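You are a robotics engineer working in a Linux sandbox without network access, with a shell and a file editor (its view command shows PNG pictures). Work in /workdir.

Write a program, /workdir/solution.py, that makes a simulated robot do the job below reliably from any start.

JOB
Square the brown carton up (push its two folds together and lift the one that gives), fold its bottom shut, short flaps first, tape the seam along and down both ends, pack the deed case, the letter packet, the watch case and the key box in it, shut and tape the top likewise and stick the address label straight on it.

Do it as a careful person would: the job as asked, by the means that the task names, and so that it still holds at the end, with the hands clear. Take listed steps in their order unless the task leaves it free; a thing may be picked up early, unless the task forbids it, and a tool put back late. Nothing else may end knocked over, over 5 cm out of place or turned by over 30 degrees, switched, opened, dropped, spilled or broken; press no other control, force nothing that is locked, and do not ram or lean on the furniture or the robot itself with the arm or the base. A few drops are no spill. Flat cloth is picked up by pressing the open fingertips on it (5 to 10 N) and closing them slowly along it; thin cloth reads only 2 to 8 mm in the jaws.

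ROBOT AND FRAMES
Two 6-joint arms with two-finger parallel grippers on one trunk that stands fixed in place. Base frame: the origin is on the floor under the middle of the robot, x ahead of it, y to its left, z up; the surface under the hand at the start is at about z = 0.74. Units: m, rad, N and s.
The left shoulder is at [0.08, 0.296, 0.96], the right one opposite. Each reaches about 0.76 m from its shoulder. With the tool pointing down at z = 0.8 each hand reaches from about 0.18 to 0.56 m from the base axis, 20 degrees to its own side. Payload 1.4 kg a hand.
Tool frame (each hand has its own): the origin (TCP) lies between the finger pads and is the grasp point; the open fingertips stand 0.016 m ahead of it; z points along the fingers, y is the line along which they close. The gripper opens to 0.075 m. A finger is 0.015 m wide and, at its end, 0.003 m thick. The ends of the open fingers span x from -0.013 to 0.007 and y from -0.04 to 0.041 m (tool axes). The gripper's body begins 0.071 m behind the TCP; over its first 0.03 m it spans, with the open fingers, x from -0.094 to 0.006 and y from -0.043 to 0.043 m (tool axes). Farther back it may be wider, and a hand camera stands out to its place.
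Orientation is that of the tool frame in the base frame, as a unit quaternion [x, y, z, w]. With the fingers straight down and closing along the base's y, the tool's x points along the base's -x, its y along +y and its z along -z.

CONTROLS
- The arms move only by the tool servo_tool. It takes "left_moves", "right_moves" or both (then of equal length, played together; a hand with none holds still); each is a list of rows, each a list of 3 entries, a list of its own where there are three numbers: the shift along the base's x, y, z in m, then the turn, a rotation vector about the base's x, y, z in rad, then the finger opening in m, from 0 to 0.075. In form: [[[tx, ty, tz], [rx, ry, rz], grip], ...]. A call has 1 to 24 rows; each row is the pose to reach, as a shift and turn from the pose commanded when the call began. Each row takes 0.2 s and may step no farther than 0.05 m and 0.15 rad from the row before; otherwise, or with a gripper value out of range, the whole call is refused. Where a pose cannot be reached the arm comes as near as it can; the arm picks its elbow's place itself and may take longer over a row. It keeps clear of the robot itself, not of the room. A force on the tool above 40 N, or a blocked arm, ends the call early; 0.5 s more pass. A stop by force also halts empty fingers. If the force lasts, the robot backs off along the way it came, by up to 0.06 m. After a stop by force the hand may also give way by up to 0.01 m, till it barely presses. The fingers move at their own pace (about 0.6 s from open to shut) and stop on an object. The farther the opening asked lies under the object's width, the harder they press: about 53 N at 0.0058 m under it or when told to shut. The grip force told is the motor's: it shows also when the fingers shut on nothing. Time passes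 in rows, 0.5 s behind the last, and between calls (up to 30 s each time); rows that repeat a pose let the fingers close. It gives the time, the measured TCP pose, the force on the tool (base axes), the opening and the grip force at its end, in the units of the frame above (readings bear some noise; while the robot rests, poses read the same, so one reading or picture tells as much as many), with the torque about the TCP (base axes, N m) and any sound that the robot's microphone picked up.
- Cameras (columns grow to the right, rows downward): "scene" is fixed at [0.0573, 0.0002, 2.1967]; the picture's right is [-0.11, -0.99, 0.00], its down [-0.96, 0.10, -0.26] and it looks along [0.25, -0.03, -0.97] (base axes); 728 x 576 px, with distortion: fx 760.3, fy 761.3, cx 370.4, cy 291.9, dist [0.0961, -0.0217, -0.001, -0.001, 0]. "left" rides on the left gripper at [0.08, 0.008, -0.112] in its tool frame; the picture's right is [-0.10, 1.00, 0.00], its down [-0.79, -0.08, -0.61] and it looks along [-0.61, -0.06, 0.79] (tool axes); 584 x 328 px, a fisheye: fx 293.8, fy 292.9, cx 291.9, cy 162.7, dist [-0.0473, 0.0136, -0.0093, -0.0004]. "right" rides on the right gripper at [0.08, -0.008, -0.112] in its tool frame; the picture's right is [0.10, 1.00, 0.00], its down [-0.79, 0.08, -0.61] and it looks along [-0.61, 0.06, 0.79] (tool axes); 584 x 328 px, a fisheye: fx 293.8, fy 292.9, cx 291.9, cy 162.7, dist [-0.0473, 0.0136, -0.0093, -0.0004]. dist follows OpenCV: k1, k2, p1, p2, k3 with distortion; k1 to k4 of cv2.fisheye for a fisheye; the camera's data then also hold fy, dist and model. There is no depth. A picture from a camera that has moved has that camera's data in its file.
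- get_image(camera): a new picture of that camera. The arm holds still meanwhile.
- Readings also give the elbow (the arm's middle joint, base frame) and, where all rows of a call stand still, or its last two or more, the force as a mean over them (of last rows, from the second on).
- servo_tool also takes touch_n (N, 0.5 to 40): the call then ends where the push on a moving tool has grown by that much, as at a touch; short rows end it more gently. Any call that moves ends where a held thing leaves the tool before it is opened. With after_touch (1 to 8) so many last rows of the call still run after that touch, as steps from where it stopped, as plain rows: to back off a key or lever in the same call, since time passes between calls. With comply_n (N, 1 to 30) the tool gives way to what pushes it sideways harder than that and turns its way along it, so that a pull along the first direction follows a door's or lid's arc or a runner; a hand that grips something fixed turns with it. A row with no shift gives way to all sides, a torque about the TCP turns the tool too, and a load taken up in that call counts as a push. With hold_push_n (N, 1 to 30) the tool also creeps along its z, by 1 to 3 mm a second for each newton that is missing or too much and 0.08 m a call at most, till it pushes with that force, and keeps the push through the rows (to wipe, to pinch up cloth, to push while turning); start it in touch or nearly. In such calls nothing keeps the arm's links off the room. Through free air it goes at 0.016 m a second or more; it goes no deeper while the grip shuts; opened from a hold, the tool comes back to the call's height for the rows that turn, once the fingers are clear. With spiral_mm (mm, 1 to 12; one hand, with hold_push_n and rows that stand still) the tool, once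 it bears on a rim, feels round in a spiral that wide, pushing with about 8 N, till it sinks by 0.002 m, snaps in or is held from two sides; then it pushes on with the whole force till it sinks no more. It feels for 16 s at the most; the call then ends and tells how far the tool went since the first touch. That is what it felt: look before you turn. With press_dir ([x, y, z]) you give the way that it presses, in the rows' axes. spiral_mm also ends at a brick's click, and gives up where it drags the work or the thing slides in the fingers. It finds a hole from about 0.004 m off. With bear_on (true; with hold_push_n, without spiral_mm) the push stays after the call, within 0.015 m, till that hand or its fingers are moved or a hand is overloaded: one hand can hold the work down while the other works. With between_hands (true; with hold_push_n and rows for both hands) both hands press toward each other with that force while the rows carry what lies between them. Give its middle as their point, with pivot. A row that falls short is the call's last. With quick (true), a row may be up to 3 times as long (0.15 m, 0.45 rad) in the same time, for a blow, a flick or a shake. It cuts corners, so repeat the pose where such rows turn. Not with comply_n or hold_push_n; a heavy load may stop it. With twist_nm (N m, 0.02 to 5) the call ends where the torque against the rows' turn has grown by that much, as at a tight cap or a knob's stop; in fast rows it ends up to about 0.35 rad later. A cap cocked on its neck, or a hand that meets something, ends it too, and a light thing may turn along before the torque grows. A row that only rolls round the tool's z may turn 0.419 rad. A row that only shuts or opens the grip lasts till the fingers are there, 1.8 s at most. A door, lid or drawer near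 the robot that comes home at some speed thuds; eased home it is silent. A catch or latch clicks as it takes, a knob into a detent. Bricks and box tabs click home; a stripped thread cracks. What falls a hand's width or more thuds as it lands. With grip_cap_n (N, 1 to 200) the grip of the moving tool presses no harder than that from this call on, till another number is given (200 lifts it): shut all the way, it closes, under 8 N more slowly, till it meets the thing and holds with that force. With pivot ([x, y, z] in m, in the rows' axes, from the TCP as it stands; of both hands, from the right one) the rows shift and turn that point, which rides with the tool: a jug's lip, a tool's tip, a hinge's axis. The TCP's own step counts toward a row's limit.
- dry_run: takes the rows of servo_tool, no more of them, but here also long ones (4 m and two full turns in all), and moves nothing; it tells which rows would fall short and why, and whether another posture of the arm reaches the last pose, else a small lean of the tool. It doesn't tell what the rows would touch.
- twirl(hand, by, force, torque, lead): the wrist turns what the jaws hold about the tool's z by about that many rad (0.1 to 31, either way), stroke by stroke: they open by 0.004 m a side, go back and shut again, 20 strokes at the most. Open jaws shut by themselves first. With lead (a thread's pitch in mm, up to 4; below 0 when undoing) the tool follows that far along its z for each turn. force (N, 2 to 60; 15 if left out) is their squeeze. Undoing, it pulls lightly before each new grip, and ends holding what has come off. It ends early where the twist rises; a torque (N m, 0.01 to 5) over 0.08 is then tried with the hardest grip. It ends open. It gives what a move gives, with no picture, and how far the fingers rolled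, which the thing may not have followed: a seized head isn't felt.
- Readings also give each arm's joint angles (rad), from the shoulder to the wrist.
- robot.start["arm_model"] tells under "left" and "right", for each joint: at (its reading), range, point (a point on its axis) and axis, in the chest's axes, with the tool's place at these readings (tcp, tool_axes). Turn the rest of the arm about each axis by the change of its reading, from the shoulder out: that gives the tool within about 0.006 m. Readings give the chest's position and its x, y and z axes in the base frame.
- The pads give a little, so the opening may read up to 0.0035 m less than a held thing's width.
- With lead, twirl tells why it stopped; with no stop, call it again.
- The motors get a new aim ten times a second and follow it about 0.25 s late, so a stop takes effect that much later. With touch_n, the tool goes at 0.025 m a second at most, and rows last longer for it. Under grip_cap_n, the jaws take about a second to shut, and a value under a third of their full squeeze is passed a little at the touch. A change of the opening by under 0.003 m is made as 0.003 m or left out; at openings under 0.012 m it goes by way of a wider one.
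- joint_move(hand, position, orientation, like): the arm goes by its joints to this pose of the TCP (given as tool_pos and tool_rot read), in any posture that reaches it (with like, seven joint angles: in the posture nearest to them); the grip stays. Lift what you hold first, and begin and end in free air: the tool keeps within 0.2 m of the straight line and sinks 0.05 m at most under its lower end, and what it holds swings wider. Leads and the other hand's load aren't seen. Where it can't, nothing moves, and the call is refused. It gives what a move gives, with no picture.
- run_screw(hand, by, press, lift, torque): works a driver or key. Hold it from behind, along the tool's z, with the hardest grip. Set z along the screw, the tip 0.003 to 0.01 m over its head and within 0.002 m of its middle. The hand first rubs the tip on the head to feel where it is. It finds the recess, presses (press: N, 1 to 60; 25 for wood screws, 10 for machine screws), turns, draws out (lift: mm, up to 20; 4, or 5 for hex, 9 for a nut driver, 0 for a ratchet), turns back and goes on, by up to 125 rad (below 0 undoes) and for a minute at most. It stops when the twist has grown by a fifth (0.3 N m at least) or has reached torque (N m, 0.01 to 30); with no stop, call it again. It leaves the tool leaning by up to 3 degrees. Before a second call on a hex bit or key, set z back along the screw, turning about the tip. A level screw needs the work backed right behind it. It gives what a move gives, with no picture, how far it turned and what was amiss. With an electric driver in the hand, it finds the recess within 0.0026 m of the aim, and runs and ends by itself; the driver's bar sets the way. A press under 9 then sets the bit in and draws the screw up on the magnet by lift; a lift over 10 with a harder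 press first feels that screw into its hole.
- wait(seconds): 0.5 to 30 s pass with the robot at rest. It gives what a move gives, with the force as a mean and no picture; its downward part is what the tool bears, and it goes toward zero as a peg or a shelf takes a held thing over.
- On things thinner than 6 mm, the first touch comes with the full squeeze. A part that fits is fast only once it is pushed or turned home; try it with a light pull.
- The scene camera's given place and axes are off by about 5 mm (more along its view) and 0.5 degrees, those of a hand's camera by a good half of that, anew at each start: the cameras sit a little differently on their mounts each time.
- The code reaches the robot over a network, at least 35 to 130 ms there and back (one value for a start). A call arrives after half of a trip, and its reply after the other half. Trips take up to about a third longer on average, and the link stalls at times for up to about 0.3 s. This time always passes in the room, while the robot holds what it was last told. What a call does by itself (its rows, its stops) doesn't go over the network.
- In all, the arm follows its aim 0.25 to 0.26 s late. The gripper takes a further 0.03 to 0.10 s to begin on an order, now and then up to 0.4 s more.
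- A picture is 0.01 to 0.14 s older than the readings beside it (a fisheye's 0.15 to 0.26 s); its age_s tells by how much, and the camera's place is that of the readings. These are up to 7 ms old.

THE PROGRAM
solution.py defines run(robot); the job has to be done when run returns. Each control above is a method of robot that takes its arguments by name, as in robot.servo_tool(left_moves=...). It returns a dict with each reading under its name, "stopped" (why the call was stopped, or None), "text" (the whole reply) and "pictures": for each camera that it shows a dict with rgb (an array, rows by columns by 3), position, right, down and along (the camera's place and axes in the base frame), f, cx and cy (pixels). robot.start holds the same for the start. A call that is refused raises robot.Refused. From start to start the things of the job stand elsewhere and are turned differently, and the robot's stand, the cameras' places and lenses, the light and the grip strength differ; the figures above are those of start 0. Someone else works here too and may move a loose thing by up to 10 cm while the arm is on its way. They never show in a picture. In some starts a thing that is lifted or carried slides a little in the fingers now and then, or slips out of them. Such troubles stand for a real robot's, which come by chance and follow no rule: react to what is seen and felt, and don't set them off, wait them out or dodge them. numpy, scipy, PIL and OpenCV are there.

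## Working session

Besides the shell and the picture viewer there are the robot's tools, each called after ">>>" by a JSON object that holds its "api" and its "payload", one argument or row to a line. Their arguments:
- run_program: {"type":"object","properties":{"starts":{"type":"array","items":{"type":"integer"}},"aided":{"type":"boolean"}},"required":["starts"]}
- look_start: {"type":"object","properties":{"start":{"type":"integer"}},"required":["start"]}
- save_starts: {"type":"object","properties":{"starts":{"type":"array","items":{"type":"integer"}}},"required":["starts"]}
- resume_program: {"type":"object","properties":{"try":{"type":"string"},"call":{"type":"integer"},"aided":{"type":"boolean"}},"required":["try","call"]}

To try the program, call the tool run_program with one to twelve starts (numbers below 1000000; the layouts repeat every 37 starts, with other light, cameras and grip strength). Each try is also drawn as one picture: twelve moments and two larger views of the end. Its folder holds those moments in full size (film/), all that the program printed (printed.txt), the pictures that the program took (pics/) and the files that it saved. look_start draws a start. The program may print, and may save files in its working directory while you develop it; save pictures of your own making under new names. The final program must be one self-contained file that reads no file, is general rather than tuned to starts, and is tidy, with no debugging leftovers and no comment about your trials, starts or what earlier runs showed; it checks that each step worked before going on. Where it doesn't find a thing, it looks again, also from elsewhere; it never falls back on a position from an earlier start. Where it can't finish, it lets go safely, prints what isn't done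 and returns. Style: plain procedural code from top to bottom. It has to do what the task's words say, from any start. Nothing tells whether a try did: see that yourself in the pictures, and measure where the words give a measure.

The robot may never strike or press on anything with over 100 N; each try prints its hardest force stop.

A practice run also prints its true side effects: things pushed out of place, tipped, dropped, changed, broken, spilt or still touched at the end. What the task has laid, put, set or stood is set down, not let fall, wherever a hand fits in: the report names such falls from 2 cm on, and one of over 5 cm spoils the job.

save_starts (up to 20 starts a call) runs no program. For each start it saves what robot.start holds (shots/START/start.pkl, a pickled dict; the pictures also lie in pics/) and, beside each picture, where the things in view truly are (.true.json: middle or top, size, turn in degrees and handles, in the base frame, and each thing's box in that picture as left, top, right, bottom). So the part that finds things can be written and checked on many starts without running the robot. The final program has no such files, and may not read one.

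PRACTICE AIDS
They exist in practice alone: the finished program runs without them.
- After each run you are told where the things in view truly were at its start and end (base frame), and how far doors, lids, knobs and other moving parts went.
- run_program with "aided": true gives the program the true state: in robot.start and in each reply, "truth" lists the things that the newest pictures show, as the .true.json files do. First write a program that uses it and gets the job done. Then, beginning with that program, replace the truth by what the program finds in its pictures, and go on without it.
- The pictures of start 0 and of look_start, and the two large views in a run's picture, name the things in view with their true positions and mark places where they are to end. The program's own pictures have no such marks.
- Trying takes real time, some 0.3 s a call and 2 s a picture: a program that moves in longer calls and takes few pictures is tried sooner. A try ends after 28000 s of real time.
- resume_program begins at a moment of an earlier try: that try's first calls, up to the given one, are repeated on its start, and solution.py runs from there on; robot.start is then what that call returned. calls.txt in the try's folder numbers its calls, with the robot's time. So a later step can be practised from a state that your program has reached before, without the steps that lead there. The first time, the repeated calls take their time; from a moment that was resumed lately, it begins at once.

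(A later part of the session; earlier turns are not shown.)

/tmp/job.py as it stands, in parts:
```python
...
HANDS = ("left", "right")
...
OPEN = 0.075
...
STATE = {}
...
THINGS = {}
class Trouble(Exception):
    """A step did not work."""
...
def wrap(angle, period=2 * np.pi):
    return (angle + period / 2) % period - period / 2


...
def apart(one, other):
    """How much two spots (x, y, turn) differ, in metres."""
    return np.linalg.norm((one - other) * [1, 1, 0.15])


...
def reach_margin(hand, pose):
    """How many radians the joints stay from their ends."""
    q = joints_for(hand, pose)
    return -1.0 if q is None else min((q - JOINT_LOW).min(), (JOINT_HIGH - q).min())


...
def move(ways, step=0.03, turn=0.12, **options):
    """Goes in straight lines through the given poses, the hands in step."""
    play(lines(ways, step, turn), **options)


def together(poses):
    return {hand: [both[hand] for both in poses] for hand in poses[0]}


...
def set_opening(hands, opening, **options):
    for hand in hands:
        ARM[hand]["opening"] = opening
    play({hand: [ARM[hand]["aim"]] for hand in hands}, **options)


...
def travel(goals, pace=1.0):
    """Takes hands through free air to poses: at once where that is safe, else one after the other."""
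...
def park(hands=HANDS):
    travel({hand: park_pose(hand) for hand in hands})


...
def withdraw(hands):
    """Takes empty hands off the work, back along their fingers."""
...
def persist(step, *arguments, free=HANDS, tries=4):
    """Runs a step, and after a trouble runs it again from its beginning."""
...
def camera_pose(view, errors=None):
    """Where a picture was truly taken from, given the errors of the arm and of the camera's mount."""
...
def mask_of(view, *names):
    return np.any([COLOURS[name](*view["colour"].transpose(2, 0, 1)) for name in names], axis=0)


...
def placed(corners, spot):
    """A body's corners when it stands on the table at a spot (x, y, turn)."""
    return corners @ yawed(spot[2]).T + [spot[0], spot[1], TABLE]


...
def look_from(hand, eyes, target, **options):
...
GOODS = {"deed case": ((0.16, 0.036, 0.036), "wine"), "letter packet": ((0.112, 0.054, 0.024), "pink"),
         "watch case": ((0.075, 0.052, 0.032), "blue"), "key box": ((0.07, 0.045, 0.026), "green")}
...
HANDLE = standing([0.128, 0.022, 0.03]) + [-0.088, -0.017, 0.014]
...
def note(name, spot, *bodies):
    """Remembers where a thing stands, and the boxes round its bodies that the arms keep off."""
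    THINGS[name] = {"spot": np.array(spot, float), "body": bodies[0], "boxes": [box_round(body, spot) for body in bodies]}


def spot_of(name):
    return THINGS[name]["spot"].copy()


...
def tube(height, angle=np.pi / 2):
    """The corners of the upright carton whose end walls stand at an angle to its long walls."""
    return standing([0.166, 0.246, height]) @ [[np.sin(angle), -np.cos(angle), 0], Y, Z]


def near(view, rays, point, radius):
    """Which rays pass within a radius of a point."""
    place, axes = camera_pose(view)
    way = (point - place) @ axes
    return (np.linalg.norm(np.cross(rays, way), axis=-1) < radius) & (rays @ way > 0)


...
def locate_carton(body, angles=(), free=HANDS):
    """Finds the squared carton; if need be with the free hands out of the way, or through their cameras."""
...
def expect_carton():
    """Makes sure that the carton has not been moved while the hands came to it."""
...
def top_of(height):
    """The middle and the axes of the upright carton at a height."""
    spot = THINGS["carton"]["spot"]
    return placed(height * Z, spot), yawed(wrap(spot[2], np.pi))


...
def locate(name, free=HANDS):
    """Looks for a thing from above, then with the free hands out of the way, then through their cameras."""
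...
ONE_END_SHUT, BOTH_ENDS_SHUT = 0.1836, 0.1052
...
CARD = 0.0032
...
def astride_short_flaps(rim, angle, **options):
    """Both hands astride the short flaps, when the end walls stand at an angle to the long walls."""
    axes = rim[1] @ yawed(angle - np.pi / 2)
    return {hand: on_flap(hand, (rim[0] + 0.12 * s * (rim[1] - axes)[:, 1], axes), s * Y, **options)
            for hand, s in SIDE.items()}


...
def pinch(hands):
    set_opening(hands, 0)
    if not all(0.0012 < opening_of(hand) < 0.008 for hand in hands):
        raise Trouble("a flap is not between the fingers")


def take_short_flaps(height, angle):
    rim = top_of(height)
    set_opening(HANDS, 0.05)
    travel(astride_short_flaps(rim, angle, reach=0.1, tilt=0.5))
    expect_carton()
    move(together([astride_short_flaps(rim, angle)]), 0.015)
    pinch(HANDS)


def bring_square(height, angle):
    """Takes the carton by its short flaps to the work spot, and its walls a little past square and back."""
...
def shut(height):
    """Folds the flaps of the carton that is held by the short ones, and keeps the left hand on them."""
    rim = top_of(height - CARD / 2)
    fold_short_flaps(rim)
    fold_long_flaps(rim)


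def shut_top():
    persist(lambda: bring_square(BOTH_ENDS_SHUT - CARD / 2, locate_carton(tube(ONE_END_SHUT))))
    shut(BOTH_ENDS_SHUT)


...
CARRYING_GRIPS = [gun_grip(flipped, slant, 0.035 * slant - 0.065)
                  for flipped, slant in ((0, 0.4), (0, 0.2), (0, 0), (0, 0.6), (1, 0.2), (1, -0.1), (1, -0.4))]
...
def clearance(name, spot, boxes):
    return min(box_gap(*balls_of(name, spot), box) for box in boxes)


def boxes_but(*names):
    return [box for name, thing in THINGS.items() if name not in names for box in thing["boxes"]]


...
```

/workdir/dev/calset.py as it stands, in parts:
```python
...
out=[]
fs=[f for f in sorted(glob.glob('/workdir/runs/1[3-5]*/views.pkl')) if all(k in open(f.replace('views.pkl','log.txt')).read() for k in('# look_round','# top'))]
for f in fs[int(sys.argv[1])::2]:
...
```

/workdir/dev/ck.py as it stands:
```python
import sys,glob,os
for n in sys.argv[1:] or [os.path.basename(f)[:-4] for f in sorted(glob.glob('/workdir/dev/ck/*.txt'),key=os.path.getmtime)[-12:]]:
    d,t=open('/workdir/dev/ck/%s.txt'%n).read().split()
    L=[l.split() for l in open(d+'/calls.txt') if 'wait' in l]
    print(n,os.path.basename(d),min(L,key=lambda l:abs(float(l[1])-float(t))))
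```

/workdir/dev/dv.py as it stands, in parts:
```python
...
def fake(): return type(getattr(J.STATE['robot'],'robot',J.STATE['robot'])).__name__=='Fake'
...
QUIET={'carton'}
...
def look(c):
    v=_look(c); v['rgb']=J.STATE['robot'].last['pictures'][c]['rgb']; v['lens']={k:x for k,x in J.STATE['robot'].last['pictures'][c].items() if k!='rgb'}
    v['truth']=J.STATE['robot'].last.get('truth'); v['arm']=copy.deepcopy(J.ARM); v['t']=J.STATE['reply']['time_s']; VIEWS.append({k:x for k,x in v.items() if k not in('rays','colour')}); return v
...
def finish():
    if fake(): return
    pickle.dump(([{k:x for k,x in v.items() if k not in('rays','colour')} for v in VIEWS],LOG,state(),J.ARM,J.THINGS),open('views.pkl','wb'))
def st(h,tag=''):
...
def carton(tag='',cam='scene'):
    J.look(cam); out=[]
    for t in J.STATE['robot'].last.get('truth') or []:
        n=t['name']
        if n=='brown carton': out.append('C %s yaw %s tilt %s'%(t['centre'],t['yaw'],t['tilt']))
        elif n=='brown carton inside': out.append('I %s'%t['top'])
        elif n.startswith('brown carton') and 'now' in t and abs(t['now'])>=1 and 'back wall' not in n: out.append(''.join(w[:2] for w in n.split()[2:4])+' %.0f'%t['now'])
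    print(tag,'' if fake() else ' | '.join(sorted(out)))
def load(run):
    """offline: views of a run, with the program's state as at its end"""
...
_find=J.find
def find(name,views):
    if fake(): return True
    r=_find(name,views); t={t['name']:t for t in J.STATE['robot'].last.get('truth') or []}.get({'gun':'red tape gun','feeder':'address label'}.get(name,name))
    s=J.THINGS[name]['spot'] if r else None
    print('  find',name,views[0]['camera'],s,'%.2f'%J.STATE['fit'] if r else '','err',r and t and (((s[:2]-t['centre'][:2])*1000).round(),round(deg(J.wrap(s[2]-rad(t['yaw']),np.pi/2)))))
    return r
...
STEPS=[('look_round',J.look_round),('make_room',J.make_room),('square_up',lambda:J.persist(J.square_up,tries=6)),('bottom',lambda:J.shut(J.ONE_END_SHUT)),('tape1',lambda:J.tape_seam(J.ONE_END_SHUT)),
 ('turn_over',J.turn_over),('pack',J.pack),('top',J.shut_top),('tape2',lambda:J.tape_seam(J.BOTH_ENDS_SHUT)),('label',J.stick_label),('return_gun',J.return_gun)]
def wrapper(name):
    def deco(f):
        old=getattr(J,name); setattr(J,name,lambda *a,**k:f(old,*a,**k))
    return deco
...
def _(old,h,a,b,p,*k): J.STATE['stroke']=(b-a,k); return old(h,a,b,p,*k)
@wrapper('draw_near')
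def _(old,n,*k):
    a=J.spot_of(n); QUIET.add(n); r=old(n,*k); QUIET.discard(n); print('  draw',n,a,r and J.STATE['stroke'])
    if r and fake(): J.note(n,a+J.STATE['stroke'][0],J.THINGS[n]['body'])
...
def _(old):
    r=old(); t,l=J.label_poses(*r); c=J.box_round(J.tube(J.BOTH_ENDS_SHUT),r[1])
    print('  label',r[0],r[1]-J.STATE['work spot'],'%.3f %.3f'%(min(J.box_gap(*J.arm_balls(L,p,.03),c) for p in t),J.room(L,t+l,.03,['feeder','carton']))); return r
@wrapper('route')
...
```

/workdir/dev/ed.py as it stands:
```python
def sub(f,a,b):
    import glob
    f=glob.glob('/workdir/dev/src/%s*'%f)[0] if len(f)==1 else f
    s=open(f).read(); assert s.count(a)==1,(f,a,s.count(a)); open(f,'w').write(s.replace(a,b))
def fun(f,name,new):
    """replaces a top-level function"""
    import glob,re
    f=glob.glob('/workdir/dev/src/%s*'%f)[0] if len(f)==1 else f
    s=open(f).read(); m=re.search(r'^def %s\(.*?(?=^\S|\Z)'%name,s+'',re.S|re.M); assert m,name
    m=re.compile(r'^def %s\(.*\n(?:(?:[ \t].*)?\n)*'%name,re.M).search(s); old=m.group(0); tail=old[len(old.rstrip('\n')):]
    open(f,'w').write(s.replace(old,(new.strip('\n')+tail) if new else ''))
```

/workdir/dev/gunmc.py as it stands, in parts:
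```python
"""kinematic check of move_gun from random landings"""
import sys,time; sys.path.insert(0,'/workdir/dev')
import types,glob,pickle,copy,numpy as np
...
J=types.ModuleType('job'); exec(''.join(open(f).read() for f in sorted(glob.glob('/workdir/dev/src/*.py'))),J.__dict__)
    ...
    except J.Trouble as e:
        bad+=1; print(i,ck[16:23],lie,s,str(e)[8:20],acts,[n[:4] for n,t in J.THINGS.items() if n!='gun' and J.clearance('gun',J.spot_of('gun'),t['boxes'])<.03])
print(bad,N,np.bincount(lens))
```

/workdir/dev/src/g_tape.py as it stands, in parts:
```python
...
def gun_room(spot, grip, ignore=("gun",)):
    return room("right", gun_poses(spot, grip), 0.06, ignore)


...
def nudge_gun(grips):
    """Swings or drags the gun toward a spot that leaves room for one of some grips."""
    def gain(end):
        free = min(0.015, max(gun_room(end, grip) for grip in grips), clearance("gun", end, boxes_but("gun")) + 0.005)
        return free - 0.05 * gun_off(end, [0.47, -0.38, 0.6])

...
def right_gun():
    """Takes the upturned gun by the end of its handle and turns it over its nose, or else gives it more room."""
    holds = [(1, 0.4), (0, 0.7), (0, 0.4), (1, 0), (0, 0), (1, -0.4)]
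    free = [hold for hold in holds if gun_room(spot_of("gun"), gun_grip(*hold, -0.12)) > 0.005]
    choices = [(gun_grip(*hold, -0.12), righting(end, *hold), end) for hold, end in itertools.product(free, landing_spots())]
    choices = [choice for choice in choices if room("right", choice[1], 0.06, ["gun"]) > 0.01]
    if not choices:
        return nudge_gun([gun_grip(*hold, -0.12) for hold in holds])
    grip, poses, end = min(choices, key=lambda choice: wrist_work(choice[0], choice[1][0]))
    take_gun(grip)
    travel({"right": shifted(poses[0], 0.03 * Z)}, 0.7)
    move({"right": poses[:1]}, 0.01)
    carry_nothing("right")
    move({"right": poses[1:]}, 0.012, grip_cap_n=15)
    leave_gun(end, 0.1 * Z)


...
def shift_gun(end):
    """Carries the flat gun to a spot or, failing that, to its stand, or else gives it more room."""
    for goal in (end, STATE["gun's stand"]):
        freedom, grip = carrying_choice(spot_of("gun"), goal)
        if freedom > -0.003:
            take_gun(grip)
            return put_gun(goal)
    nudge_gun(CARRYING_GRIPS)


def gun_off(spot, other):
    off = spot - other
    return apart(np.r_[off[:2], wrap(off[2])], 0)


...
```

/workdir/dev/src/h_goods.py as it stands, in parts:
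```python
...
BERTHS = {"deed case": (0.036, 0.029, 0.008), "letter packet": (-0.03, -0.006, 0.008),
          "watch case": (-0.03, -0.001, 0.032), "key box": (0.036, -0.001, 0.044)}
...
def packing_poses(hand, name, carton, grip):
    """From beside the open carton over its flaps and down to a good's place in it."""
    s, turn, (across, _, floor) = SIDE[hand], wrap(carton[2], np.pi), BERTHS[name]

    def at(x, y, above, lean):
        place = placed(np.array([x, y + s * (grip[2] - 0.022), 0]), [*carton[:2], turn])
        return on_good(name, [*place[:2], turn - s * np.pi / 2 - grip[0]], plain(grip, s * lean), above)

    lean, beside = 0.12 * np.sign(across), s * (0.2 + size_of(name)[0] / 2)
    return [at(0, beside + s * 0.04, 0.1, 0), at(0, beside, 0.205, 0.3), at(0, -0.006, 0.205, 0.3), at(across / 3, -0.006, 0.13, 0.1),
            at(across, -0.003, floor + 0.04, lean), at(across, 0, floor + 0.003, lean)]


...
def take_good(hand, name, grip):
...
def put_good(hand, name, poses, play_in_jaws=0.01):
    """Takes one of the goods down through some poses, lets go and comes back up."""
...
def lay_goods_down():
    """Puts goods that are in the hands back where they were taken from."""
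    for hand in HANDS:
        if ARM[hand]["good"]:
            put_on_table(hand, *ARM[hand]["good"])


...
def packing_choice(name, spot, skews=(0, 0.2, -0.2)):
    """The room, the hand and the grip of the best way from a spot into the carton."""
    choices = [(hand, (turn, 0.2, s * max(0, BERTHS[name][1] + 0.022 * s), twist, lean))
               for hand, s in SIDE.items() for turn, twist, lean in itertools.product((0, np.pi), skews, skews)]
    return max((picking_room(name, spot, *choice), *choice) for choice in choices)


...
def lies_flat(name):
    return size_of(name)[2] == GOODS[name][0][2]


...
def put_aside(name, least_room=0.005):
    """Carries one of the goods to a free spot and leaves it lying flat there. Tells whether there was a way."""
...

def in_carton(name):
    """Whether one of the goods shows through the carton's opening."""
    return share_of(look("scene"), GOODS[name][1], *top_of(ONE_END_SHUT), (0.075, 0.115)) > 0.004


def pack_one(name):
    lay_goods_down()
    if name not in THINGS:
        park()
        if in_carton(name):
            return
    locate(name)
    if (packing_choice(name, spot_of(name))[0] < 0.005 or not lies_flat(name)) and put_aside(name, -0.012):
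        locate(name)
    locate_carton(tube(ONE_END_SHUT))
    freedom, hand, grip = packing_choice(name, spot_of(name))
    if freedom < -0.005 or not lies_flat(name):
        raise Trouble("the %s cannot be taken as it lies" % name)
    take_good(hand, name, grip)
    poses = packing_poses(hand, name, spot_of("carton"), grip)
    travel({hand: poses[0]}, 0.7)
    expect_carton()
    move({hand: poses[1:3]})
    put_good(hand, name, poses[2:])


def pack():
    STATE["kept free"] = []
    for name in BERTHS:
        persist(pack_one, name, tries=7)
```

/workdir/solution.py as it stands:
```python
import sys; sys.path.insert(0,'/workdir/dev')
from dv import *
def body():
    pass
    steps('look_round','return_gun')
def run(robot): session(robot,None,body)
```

```bash
cd /workdir && python3 - <<'E'
import sys; sys.path.insert(0,'/workdir/dev')
from ed import *
sub('g','holds = [(1, 0.4), (0, 0.7), (0, 0.4), (1, 0), (0, 0), (1, -0.4)]','holds = [(1, 0.4), (1, 0), (0, 0.7)]')
sub('g','for hold in holds])','for hold in holds[:2]])')
sub('g','[0.47, -0.38, 0.6]','[0.47, -0.38, 1.3]')
sub('/workdir/dev/gunmc.py',"lie,s,str(e)[8:20],acts,","lie,s,J.spot_of('gun'),str(e)[8:20],' '.join(acts).replace('draw gun','d'),")
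sub('/workdir/dev/dv.py','''@wrapper('draw_near')
def _(old,n,*k):
    a=J.spot_of(n); QUIET.add(n); r=old(n,*k); QUIET.discard(n); print('  draw',n,a,r and J.STATE['stroke'])''','''@wrapper('draw_to')
def _(old,h,n,*k):
    a=J.spot_of(n); QUIET.add(n); r=old(h,n,*k); QUIET.discard(n); r and print('  draw',n,a,J.STATE['stroke'])''')
E
time python3 dev/gunmc.py 300 | cut -c1-200
```

```text
10 150_178 on its belly [ 0.44  -0.418  2.622] [ 0.465 -0.375  2.622] does not lie d d d d d d d []
23 150_147 upturned [ 0.303 -0.39   3.596] [ 0.322 -0.411  2.696] does not lie swing-0.9 d d d d d d []
45 153_154 upturned [ 0.509 -0.238 -0.729] [ 0.384 -0.244 -0.729] does not lie d d d d d d d []
46 150_147 on its back [ 0.341 -0.209  2.798] [ 0.434 -0.284  2.798] does not lie d d d d d d d ['deed']
65 150_147 upturned [ 0.595 -0.417  0.455] [ 0.691 -0.482 -0.045] does not lie swing-0.5 d d d d d d ['deed']
73 153_151 upturned [ 0.462 -0.238 -0.777] [ 0.4   -0.295 -0.777] does not lie d d d d d d d []
127 148_139 upturned [ 0.305 -0.54  -0.33 ] [ 0.28  -0.583 -0.33 ] does not lie d d d d d d d []
134 148_142 upturned [ 0.536 -0.336 -0.36 ] [ 0.564 -0.309 -1.26 ] does not lie swing-0.9 swing+0.5 swing-0.5 swing+0.5 swing-0.5 swing+0.5 swing-0.5 ['deed']
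157 158_160 upturned [ 0.311 -0.248 -0.224] [ 0.311 -0.198 -0.224] does not lie d d d d d d d ['cart']
170 153_150 upturned [ 0.366 -0.312 -0.527] [ 0.403 -0.212 -0.527] does not lie d d d d d d d []
178 159_172 upturned [ 0.346 -0.228  0.019] [ 0.389 -0.203  0.019] does not lie d d d d d d d ['cart']
189 148_137 upturned [ 0.289 -0.501 -1.136] [ 0.339 -0.265 -1.136] does not lie d d d d d d d []
194 150_147 on its back [ 0.388 -0.327  0.998] [ 0.409 -0.334  1.498] does not lie swing+0.5 swing-0.5 swing+0.5 swing-0.5 swing+0.5 swing-0.5 swing+0.5 ['deed']
228 153_151 on its belly [ 0.555 -0.433  2.558] [ 0.505 -0.346  2.558] does not lie d d d d d d d []
253 148_143 upturned [ 0.369 -0.26  -0.378] [ 0.244 -0.217 -0.378] does not lie d d d d d d d []
278 158_165 upturned [ 0.299 -0.231  0.117] [ 0.293 -0.443  0.117] does not lie d d d d d d d ['deed']
16 300 [  0 149 103  23   5   3   1]
real	1m34.933s
user	1m34.749s
sys	0m0.091s
```

```bash
cd /workdir && python3 - <<'E'
import sys; sys.path.insert(0,'/workdir/dev')
from ed import *
sub('g','''        free = min(0.015, max(gun_room(end, grip) for grip in grips), clearance("gun", end, boxes_but("gun")) + 0.005)
        return free - 0.05 * gun_off(end, [0.47, -0.38, 1.3])''','''        free = min(0.015, max(-0.01, *(gun_room(end, grip) for grip in grips)), clearance("gun", end, boxes_but("gun")) + 0.01)
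        return free - 0.05 * gun_off(end, [0.45, -0.37, 1.2])''')
E
time python3 dev/gunmc.py 300 | cut -c1-200
```

```text
10 150_178 on its belly [ 0.44  -0.418  2.622] [ 0.44  -0.368  2.622] does not lie d d d d d d d []
23 150_147 upturned [ 0.303 -0.39   3.596] [ 0.322 -0.411  2.696] does not lie swing-0.9 d d d d d d []
46 150_147 on its back [ 0.341 -0.209  2.798] [ 0.379 -0.414  2.298] does not lie swing-0.5 d d d d d d []
65 150_147 upturned [ 0.595 -0.417  0.455] [ 0.61  -0.434  0.955] does not lie swing+0.5 swing-0.5 swing+0.5 swing-0.5 swing+0.5 swing-0.5 swing+0.5 ['deed']
127 148_139 upturned [ 0.305 -0.54  -0.33 ] [ 0.492 -0.59  -0.33 ] does not lie d d d d d d d []
153 148_137 flat [ 0.536 -0.487  1.284] [ 0.586 -0.487  1.284] does not lie d d d d d d d []
189 148_137 upturned [ 0.289 -0.501 -1.136] [ 0.339 -0.265 -1.136] does not lie d d d d d d d []
194 150_147 on its back [ 0.388 -0.327  0.998] [ 0.409 -0.334  1.498] does not lie swing+0.5 swing-0.5 swing+0.5 swing-0.5 swing+0.5 swing-0.5 swing+0.5 ['deed']
228 153_151 on its belly [ 0.555 -0.433  2.558] [ 0.412 -0.371  2.558] does not lie d d d d d d d ['deed']
253 148_143 upturned [ 0.369 -0.26  -0.378] [ 0.55  -0.435  0.85 ] does not lie d swing+0.5 d swing+0.9 swing+0.5 righ shif ['post']
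10 300 [  0 149 102  25  10   3   1]
real	1m22.733s
user	1m22.736s
sys	0m0.060s
```

```bash
cd /workdir && cat > dev/show.py <<'E'
import re,sys,glob
s=''.join(open(f).read() for f in sorted(glob.glob('/workdir/dev/src/*.py')))
for n in sys.argv[1:]:
    m=re.compile(r'^def %s\(.*\n(?:(?:[ \t].*)?\n)*'%n,re.M).search(s)
    print(m[0].rstrip() if m else '?'+n,'\n')
E
python3 dev/show.py share_of look_from mask_of view_of; grep -n -A14 "^COLOURS" dev/src/c_see.py
```

```text
def share_of(view, colour, middle, axes, half):
    """How much of the bare or covered card in a rectangle has a colour."""
    place, turn = camera_pose(view)
    eye, rays = (place - middle) @ axes, view["rays"] @ (turn.T @ axes)
    length = -eye[2] / (rays[..., 2:] + 1e-9)
    inside = (abs(eye[:2] + rays[..., :2] * length) < half).all(-1) & (length[..., 0] > 0)
    return mask_of(view, colour)[inside].sum() / max(mask_of(view, colour, "card")[inside].sum(), 0.3 * inside.sum(), 1) 

def look_from(hand, eyes, target, **options):
    pose = viewing_pose(hand, eyes, np.asarray(target, float), **options)
    if pose is None:
        return None
    travel({hand: pose})
    pause()
    return look(hand) 

def mask_of(view, *names):
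    return np.any([COLOURS[name](*view["colour"].transpose(2, 0, 1)) for name in names], axis=0) 

def view_of(camera, picture):
    if ("rays", camera) not in STATE:
        STATE["rays", camera] = pixel_rays(picture)
    view = {"camera": camera, "rays": STATE["rays", camera], "f": picture["f"],
            "given": (np.array(picture["position"], float),
                      np.column_stack([picture[name] for name in ("right", "down", "along")]))}
    if camera in HANDS:
        view.update(joints=read_joints(camera), tool=chain(camera, read_joints(camera))[:2])
    logs = np.log(cv2.GaussianBlur(picture["rgb"].astype(np.float32), (0, 0), 0.7) + 6)
    colour = np.dstack([logs[..., 0] - logs[..., 1], logs[..., 2] - logs[..., 1], logs[..., 1]])
    ground = on_level(view, view["rays"][::3, ::3], TABLE)
    sample = colour[::3, ::3][(abs(ground[..., 0] - 0.5) < 0.2) & (abs(ground[..., 1]) < 0.65)]
    sample = sample[sample[:, 2] > 3.8]
    known = STATE["table"].get(camera)
    if known is None:
        known = np.median(sample[abs(sample[:, 0] - np.percentile(sample[:, 0], 10)) < 0.05], axis=0)
    sample = sample[np.hypot(*(sample[:, :2] - known[:2]).T) < 0.06]
    if len(sample) > 400:
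        known = np.r_[np.median(sample[:, :2], axis=0), np.percentile(sample[:, 2], 65)]
    STATE["table"][camera] = known
    view["colour"] = colour - known.astype(np.float32)
    return view 

6:COLOURS = {
7-    "table": lambda r, b, v: (np.hypot(r, b) < 0.08) & (v > -1.1),
8-    "card": lambda r, b, v: (r > 0.24) & (r < 0.62) & (b < -0.15) & (b > -0.52) & (b < 0.25 - r),
9-    "tape": lambda r, b, v: (r > 0.36) & (r < 0.95) & (b < -0.52),
10-    "red": lambda r, b, v: (r > 0.72) & (b < -0.06) & (b > -0.35),
11-    "wine": lambda r, b, v: (r > 0.6) & (b > -0.06) & (b < 0.11),
12-    "pink": lambda r, b, v: (r > 0.36) & (b > 0.06) & (b > 0.3 * r - 0.07) & (b < 0.7 * r) & (v > -0.6),
13-    "blue": lambda r, b, v: (b > 0.28) & (r < 0.25) & (r > -0.15) & (v < -0.2),
14-    "green": lambda r, b, v: (r < -0.04) & (b < -0.1) & (r + b < -0.2),
15-    "white": lambda r, b, v: (r > 0.13) & (r < 0.36) & (abs(b) < 0.14) & (v > 0.15),
16-    "dark": lambda r, b, v: (r > 0.1) & (r < 0.3) & (b > -0.05) & (b < 0.2) & (v < -0.25),
17-}
18-
19-
20-def pixel_rays(picture):
```

```bash
cd /workdir && for s in 158 162 174; do echo == $s; grep -B3 '!!' runs/159_start$s/log.txt | cut -c1-170; done
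```

```text
== 158
   NOTE t319 heard: snap, rip, rip
  roll (-0.012, 0.012) err -2 -6 -0 true x  [-0.8, -2.7, 3.9] False
   NOTE t322 heard: snap
  !! t322 tape_once the tape does not run along the seam tape_once:1745 lay_strip:1580
--
   ends [(616, 0), (393, 0)] True
   STOP t714 row 8 (left hand): the held thing left the tool 97 pack_one:1988 travel:391 send:229 l* [-172.  -30.   39.] F[-0.4, -0.1, 0.2]<-[-2.5, 0.7, -1.7] r [ 1. -1. 
   NOTE t714 heard: thud
  !! t714 pack_one a thing has slipped out of the left hand pack_one:1988 travel:391 send:240
--
  find gun scene [ 0.51  -0.383  1.181] 0.76 err None
  find gun right [ 0.517 -0.389  1.18 ] 0.47 err (array([4., 1.]), 3)
   STOP t850 row 3 (right hand): the held thing left the tool ape_once:1741 take_gun:1494 send:229 l [ 12. -19.  16.] F[-0.9, 2.9, 6.4]<-[-1.3, 1.1, 18.1] r* [ 1.  5. 64.
  !! t850 tape_once a thing has slipped out of the right hand tape_once:1741 take_gun:1494 send:240
--
  find gun scene [ 0.515 -0.396  1.044] 0.75 err None
  find gun right [ 0.522 -0.402  1.049] 0.45 err (array([4., 2.]), 2)
   STOP t892 row 3 (right hand): the held thing left the tool ape_once:1741 take_gun:1494 send:229 l [ 11. -21.  16.] F[-1.1, 2.2, 6.3]<-[-0.6, 1.6, 20.2] r* [ 2.  6. 66.
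  !! t892 tape_once a thing has slipped out of the right hand tape_once:1741 take_gun:1494 send:240
--
  find gun scene [ 0.51  -0.397  1.16 ] 0.77 err None
  find gun right None  err False
  find gun scene None  err False
  !! t1189 move_gun the gun is gone move_gun:1700 take_gun:1485 expect:959
== 162
  find gun scene [ 0.378 -0.55   0.306] 0.62 err None
  find gun scene [ 0.378 -0.55   0.305] 0.63 err None
  find gun right [ 0.372 -0.57   0.538] 0.51 err (array([-9., -6.]), -1)
  !! t444 tape_once the gun has been moved tape_once:1740 move_gun:1700 take_gun:1485 expect:964
--
  find gun scene [ 0.385 -0.549  0.674] 0.78 err (array([-2., 10.]), 2)
  find gun scene [ 0.38  -0.544  0.431] 0.46 err (array([-7., 15.]), -12)
  find gun right [ 0.378 -0.558  0.698] 0.74 err (array([-9.,  1.]), 3)
  !! t984 tape_once the gun has been moved tape_once:1741 take_gun:1485 expect:964
--
  carton t1128 90 [0.405 0.017 3.131] 1.00 [  0.629   0.793   7.64  200.   ] true None
  find gun scene [ 0.381 -0.543  0.474] 0.45 err (array([-8., 15.]), -13)
  find gun right [ 0.381 -0.563  0.689] 0.54 err (array([-8., -5.]), -1)
  !! t1134 move_gun the gun has been moved move_gun:1700 take_gun:1485 expect:964
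== 174
  find letter packet scene [0.231 0.198 1.43 ] 0.75 err (array([1., 2.]), 0)
  take letter packet l [0.231 0.198 1.43 ] [ 0.    -0.25   0.036 -0.2    0.25 ] room 0.013 
  find letter packet left [0.227 0.202 1.42 ] 0.63 err (array([-3.,  6.]), -1)
  !! t121 <lambda> the letter packet is not rightly between the fingers put_aside:1961 take_good:1845
--
  find watch case left [ 0.287  0.438 -0.463] 0.80 err (array([-1.,  8.]), 0)
   ends [(516, 0), (337, 0)] True
   STOP t673 row 3 (left hand): the held thing left the tool ack_one:1986 take_good:1847 send:229 l* [-6.  3. 61.] F[-0.4, 0.0, 0.5]<-[0.3, 0.2, 0.1] r [ 1. -1.  1.] F[0.
  !! t673 pack_one a thing has slipped out of the left hand pack_one:1986 take_good:1847 send:240
--
  roll (-0.135, -0.014) err 4 4 5 true x  [0.5, -6.4, -5.8] True
  grip (array([ 0.189, -0.034,  0.001, -0.004]), np.float64(0.9440421329822252), 1519)
   NOTE t999 heard: snap
  !! t999 tape_once the gun's roll does not show in the hand tape_once:1745 lay_strip:1576 start_strip:1564 grip_as_seen:1530
```

```bash
cd /workdir && sed -n 82,155p dev/src/g_tape.py; grep -B8 -A16 "roll does not show" runs/159_start174/log.txt | cut -c1-150; grep -B10 "does not run along" runs/159_start158/log.txt | cut -c1-150; python3 dev/at.py 159_start174 985 1003 3 0.8
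```

```text
def grip_as_seen():
    """How the gun truly lies in the grip for taping, by the dark ring on its roll."""
    pause()
    _, slant, along = TAPING_GRIP
    view, tool = look("right"), true_pose("right")

    def model(numbers):
        place, axes = gun_grip(1, *numbers[:2])
        return [(camera_pose(view), tool[0] + (RING - place - [0, *numbers[2:]]) @ axes @ tool[1].T)]

    red, _, light = cv2.split(view["colour"])
    ring = (cv2.morphologyEx(light, cv2.MORPH_BLACKHAT, np.ones((7, 7))) > 0.45) & (cv2.blur(red, (9, 9)) > 0.4)
    rays = view["rays"][ring & near(view, view["rays"], model([slant, along, 0, 0])[0][1].mean(0), 0.055)]
    if len(rays) < 200:
        raise Trouble("the gun's roll does not show in the hand")
    numbers, misses, _ = fit_outlines([(view, rays)], model, [slant, along, 0, 0], [0.04, 0.02, 0.005, 0.005], (30, 16, 8, 4, 2))
    STATE["fit"] = numbers, (abs(misses[0]) < 2.5).mean(), len(rays)
    if (abs(misses[0]) < 2.5).mean() < 0.5 or abs(numbers[0] - slant) > 0.15 or abs(numbers[3]) > 0.012:
        raise Trouble("the gun lies askew in the hand")
    place, axes = gun_grip(1, *numbers[:2])
    return place + numbers[3] * Z, axes


def rolling(rim, grip, along, above, lean, push):
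    """The tool pose that has the roller's middle at a place over the seam, the handle leaning to the left."""
    axes = rim[1] @ rot([-lean, 0, 0]) @ np.column_stack([-Z, -Y, -X])
    return on_gun(rim[0] + rim[1] @ [0, along, above] - axes @ ROLLER, axes, grip, rim[1] @ push)


def roll(top, places, sideways=False):
    """Takes the roller through places (along, above, lean, push). Returns the top's frame, shifted to make up for
    what the roller ends off its aim: across the seam, or else along its push."""
    poses = [rolling(top, STATE["gun's grip"], *place) for place in places]
    move({"right": poses}, 0.006)
    way = top[1] @ X if sideways else unit(poses[-1][2])
    if abs(lag_of("right", way)) > 0.022:
        raise Trouble("the roller does not run as it should")
    return top[0] + lag_of("right", way) * way * (1 if sideways else -1), top[1]


def start_strip(top):
    """Rolls up the right end wall. The tape takes only near the wall's middle, and is heard when it does."""
    for across in (0, -0.016, 0.016):
        STATE["tape heard"] = False
        seam = top[0] + across * top[1] @ X, top[1]
        wall = roll(seam, [(-0.16, -0.03, 0, 0 * Y), (-0.16, -0.052, 0, 0 * Y), (-0.148, -0.052, 0, 0 * Y)], sideways=True)
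        wall = roll(wall, [(-0.135, -0.052, 0, force * Y) for force in (0, 3, 7)])
        wall = roll(wall, [(-0.135, -0.052, 0, 7 * Y), (-0.135, -0.014, 0, 7 * Y)])
        if np.linalg.norm(grip_as_seen()[0] - STATE["gun's grip"][0]) > 0.008:
            raise Trouble("the gun has slid in the fingers")
        if STATE["tape heard"]:
            return seam[0] + top[1] @ ((wall[0] - seam[0]) @ top[1] * Y), top[1]
    raise Trouble("the tape does not take on the end wall")


def lay_strip(top):
    """Lays a strip up the right end wall and along the seam, the left hand holding the flaps down till the tape does."""
    move({"left": [astride_seam(top, -22 * Z)]})
    over_edge = [(-0.135, -0.008, 0, 4 * Y), (-0.137, 0.004, 0, 0 * Y), (-0.135, 0.026, 0.1, 0 * Z), (-0.103, 0.026, 0.1, 0 * Z)]
    try:
        seam = roll(start_strip(top), over_edge + [(-0.103, 0.012, 0.1, push) for push in (-2 * Z, Y - 9 * Z)])
        STATE["tape heard"] = False
        seam = roll(seam, [(-0.012, 0.012, 0.1, Y - 9 * Z)])
        if not STATE["tape heard"]:
            raise Trouble("the tape does not run along the seam")
        move({"left": [astride_seam(top, 0 * Z, 0.015), astride_seam(top, 0 * Z, 0.04, 0.1)]}, 0.015)
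        STATE["seam held"] = False
        park(["left"])
        roll(seam, [(0.105, 0.012, 0.1, Y - 9 * Z)])
    finally:
        pose = ARM["right"]["aim"]
        move({"right": [shifted(pose, 0.02 * Z - 0.003 * Y), shifted(pose, 0.05 * Z - 0.115 * Y)]}, 0.015)


  find gun scene [ 0.34  -0.504  0.668] 0.79 err (array([ 3., 10.]), 2)
  find gun right [ 0.343 -0.508  0.672] 0.72 err (array([6., 6.]), 3)
  grip (array([ 0.189, -0.034,  0.001, -0.004]), np.float64(0.9440421329822252), 1519)
  roll (-0.148, -0.052) err 10 3 8 true x  [-0.1, -1.3, -1.3] False
  roll (-0.135, -0.052) err 12 8 14 true x  [0.4, -6.1, -1.0] True
  roll (-0.135, -0.014) err 4 4 5 true x  [0.5, -6.4, -5.8] True
  grip (array([ 0.189, -0.034,  0.001, -0.004]), np.float64(0.9440421329822252), 1519)
   NOTE t999 heard: snap
  !! t999 tape_once the gun's roll does not show in the hand tape_once:1745 lay_strip:1576 start_strip:1564 grip_as_seen:1530
  carton t1014 93 [0.402 0.001 3.13 ] 1.00 [ 0.445  0.65   6.553 11.398] true None bb 90 lt 100 rt 90 ft 90 bt 90
  find gun scene [ 0.378 -0.468  0.713] 0.76 err (array([3., 9.]), 3)
  find gun right [ 0.381 -0.471  0.712] 0.73 err (array([6., 6.]), 3)
  grip (array([ 0.19 , -0.036,  0.001, -0.003]), np.float64(0.9303928325292902), 1451)
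  roll (-0.148, -0.052) err 2 1 3 true x  [0.7, -1.2, -3.5] False
  roll (-0.135, -0.052) err 3 6 3 true x  [-1.4, -9.0, -3.4] True
  roll (-0.135, -0.014) err 4 0 2 true x  [-0.6, -6.7, -5.9] True
  grip (array([ 0.191, -0.036, -0.   , -0.003]), np.float64(0.9310820124052378), 1451)
  roll (-0.103, 0.012) err -2 -1 -3 true x  [-0.2, 0.1, 6.5] True
  roll (-0.012, 0.012) err 2 -3 0 true x  [0.2, -3.0, 6.3] True
  roll (0.105, 0.012) err 1 1 1 true x  [0.3, -1.7, 5.1] True
   NOTE t1063 heard: snap
  carton t1077 90 [ 0.402 -0.     3.139] 0.99 [  0.571   0.877   7.398 200.   ] true None rt 90
  share right tape 1.00
  share scene tape 1.00
# label t1086
  find gun right [ 0.525 -0.401  1.041] 0.52 err (array([4., 1.]), 3)
  grip (array([ 0.21 , -0.035,  0.001,  0.002]), np.float64(0.935054773082942), 1278)
  roll (-0.148, -0.052) err 2 1 4 true x  [-1.4, -0.9, -4.3] False
  roll (-0.135, -0.052) err 4 4 6 true x  [-0.1, -6.8, -4.3] True
  roll (-0.135, -0.014) err 4 3 5 true x  [-0.5, -6.9, -5.8] True
  grip (array([ 0.21 , -0.035,  0.   ,  0.002]), np.float64(0.9397496087636933), 1278)
  roll (-0.103, 0.012) err -7 -3 -6 true x  [-0.2, -1.5, 2.3] True
   NOTE t319 heard: snap, rip, rip
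  roll (-0.012, 0.012) err -2 -6 -0 true x  [-0.8, -2.7, 3.9] False
   NOTE t322 heard: snap
  !! t322 tape_once the tape does not run along the seam tape_once:1745 lay_strip:1580
156 156
610_right 988 | 616_right 996 | 
```

View /workdir/v/a.png

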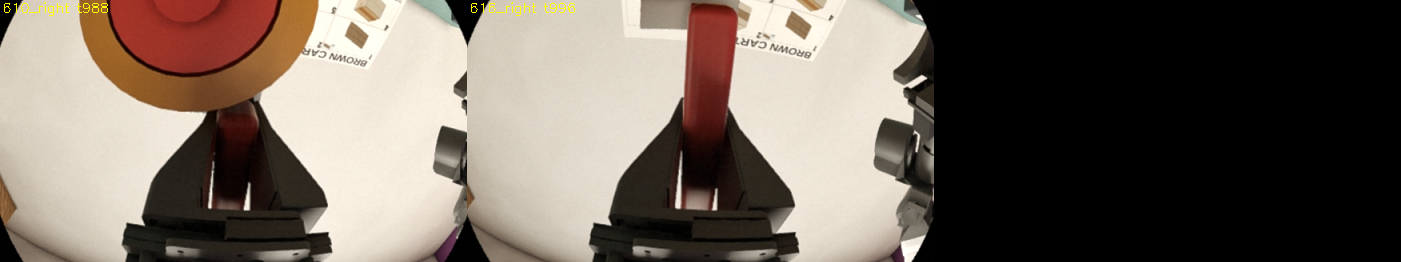

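```bash
cd /workdir && python3 - <<'E'
import sys; sys.path.insert(0,'/workdir/dev')
from ed import *
sub('g','''max(-0.01, *(gun_room(end, grip) for grip in grips))''','''max([-0.01] + [gun_room(end, grip) for grip in grips])''')
sub('g','''    nudge_gun(CARRYING_GRIPS)''','''    nudge_gun([grip for grip in CARRYING_GRIPS if gun_room(STATE["gun's stand"], grip) > -0.003])''')
fun('c','share_of','''def through(view, middle, axes, half):
    """Which rays pass through a rectangle."""
    place, turn = camera_pose(view)
    eye, rays = (place - middle) @ axes, view["rays"] @ (turn.T @ axes)
    length = -eye[2] / (rays[..., 2:] + 1e-9)
    return (abs(eye[:2] + rays[..., :2] * length) < half).all(-1) & (length[..., 0] > 0)


def share_of(view, colour, *rectangle):
    """How much of the bare or covered card in a rectangle has a colour."""
    inside = through(view, *rectangle)
    return mask_of(view, colour)[inside].sum() / max(mask_of(view, colour, "card")[inside].sum(), 0.3 * inside.sum(), 1)
''')
sub('h','''    return [at(0, beside + s * 0.04, 0.1, 0), at(0, beside, 0.205, 0.3), at(0, -0.006, 0.205, 0.3), at(across / 3, -0.006, 0.13, 0.1),''',
'''    high = next((high for high in (0.235, 0.225, 0.215) if reach_margin(hand, at(0, -0.006, high, 0.3)) > 0.15), 0.205)
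    return [at(0, beside + s * 0.04, 0.1, 0), at(0, beside, 0.26, 0.3), at(0, -0.006, high, 0.3), at(across / 3, -0.006, 0.13, 0.1),''')
fun('h','in_carton','''def in_carton(name):
    """Whether one of the goods shows through the carton's opening, from afar or from close above."""
    def shows(view):
        return view and share_of(view, GOODS[name][1], *top_of(ONE_END_SHUT), (0.075, 0.115)) > 0.004

    park()
    floor = top_of(0)[0]
    return shows(look("scene")) or shows(look_from("right", [floor + [x, -0.05, 0.35] for x in (-0.03, -0.06, -0.09)], floor))


def left_out():
    """The goods that are seen beside the open carton."""
    park()
    locate_carton(tube(ONE_END_SHUT))
    view = look("scene")
    view["colour"][through(view, *top_of(ONE_END_SHUT), (0.085, 0.125))] = 0
    return [name for name in BERTHS if find(name, [view])]


def hold_open_carton():
    bring_square(BOTH_ENDS_SHUT - CARD / 2, locate_carton(tube(ONE_END_SHUT)))
''')
fun('h','pack_one','''def pack_one(name):
    lay_goods_down()
    if apart(wrap(spot_of("carton"), np.pi), STATE["work spot"]) > 0.045:
        hold_open_carton()
        withdraw(HANDS)
    if name not in THINGS and in_carton(name):
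        return
    locate(name)
    if (packing_choice(name, spot_of(name))[0] < 0.005 or not lies_flat(name)) and put_aside(name, -0.012):
        locate(name)
    locate_carton(tube(ONE_END_SHUT))
    freedom, hand, grip = packing_choice(name, spot_of(name))
    if freedom < -0.005 or not lies_flat(name):
        raise Trouble("the %s cannot be taken as it lies" % name)
    take_good(hand, name, grip)
    poses = packing_poses(hand, name, spot_of("carton"), grip)
    travel({hand: poses[0]}, 0.7)
    expect_carton()
    move({hand: poses[1:3]})
    expect_carton()
    put_good(hand, name, poses[2:])
''')
fun('h','pack','''def pack():
    STATE["kept free"] = []
    waiting = list(BERTHS)
    for _ in range(3):
        for name in waiting:
            persist(pack_one, name, tries=7)
        waiting = persist(left_out)
        if not waiting:
            return
    raise Trouble("the %s is not in the carton" % waiting[0])
''')
s=open('/workdir/dev/src/h_goods.py').read()
a='''def hold_open_carton():
    bring_square(BOTH_ENDS_SHUT - CARD / 2, locate_carton(tube(ONE_END_SHUT)))


'''
sub('h',a,'')
fun('f','shut_top',a+'''def shut_top():
    persist(hold_open_carton)
    shut(BOTH_ENDS_SHUT)
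''')
E
cat > /tmp/t1.py <<'E'
import sys; sys.path.insert(0,'/workdir/dev')
from dv import *
import dv,re
n=0; D=[]
for d in sorted(glob.glob('/workdir/runs/1[3-5]*/views.pkl')):
    run=d.split('/')[3]; s=open(d.replace('views.pkl','log.txt')).read() if os.path.exists(d.replace('views.pkl','log.txt')) else ''
    m=re.search(r'# top t(\d+)',s)
    if not m: continue
    V,LG=load(run); t=int(m[1]); W=[v for v in V if v['camera']=='scene' and v['t']>t-1]
    J.note('carton',J.STATE['work spot']+[-.008,0,0],J.tube(J.ONE_END_SHUT))
    for v in W[::3]:
        v['colour'][J.through(v,*J.top_of(J.ONE_END_SHUT),(.085,.125))]=0; n+=1
        f=[(k,J.spot_of(k),round(J.STATE['fit'],2)) for k in J.BERTHS if dv._find(k,[v])]
        if f: print(run,v['t'],f)
print(n)
E
time python3 /tmp/t1.py 2>&1 | tail -30 | cut -c1-200
```

```text
135_start116 895.9 [('deed case', array([ 0.494, -0.536,  1.146]), np.float64(1.0))]
150_start207 820.4 [('deed case', array([ 0.501, -0.51 ,  1.081]), np.float64(0.96))]
533
real	2m30.652s
user	2m25.816s
sys	0m4.114s
```

```bash
cd /workdir && python3 - <<'E'
import sys; sys.path.insert(0,'/workdir/dev')
from ed import *
sub('h','at(0, beside, 0.26, 0.3)','at(0, beside, 0.24, 0.3)')
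sub('h','''    view["colour"][through(view, *top_of(ONE_END_SHUT), (0.085, 0.125))] = 0
''','''    view["colour"][through(view, *top_of(ONE_END_SHUT), (0.085, 0.125))] = 0
    view["colour"][near(view, view["rays"], placed(HANDLE.mean(0), spot_of("gun")), 0.05)] = 0
''')
fun('f','take_short_flaps','''def take_short_flaps(height, angle):
    """Where the walls stand square, the jaws reach farther in, in case a flap leans."""
    rim, wider = top_of(height), 0.025 * (angle > 1.5)
    set_opening(HANDS, 0.05 + wider)
    travel(astride_short_flaps(rim, angle, reach=0.1, tilt=0.5, opening=wider))
    expect_carton()
    move(together([astride_short_flaps(rim, angle, opening=wider), astride_short_flaps(rim, angle)]), 0.015)
    pinch(HANDS)
''')
sub('f','set_opening(HANDS, 0.05 + wider)','set_opening(HANDS, min(OPEN, 0.05 + wider))')
open('/workdir/dev/dv.py','a').write('''@wrapper('left_out')
def _(f):
    if fake(): J.park(); return []
    r=f(); print('   left out',r)
    if INCARTON:
        fl=J.top_of(0)[0]; v=J.look_from(R,[fl+[x,-.05,.35] for x in(-.03,-.06,-.09)],fl); J.park()
        for w in (v,J.look('scene')): [J.share_of(w,J.GOODS[n][1],*J.top_of(J.ONE_END_SHUT),(.075,.115)) for n in J.GOODS]
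    return r
INCARTON=[1]
''')
E
cat dev/w.sh dev/pl.sh; dev/pl.sh 'range(0,37,3)' | grep 'TROUB\|!!\|WARN\|Error' | head | cut -c1-200
```

```text
#!/bin/bash
# w.sh FIRST LAST [CK] [extra python]
ck=None; [ -n "$3" ] && ck="'$3'"
cat > /workdir/solution.py <<E
import sys; sys.path.insert(0,'/workdir/dev')
from dv import *
def body():
    ${4:-pass}
    steps('$1','$2')
def run(robot): session(robot,$ck,body)
E
[ -n "$3" ] && python /workdir/dev/ck.py $3
exit 0
#!/bin/bash
cd /workdir; (python dev/plans.py "list($1)[::2]" $2 > /tmp/p1.txt 2>&1 &  python dev/plans.py "list($1)[1::2]" $2 > /tmp/p2.txt 2>&1; wait)
cat /tmp/p1.txt /tmp/p2.txt | grep -v '^   flat\|^   t ' | sed 's/, / /g;s/  */ /g;s/ 0\./ ./g;s/\[0\./[./g;s/-0\./-./g' | cut -c1-150 | awk '/^==/{s=$2;next}{print s":"$0}'
33: WARN {('l' 'feeder'): (-.002 7 8)} ake_room:2230 put_aside:1999 put_on_table:1895 put_good:1886
```

```bash
cd /workdir && dev/w.sh look_round return_gun
```

```text
(no output)
```

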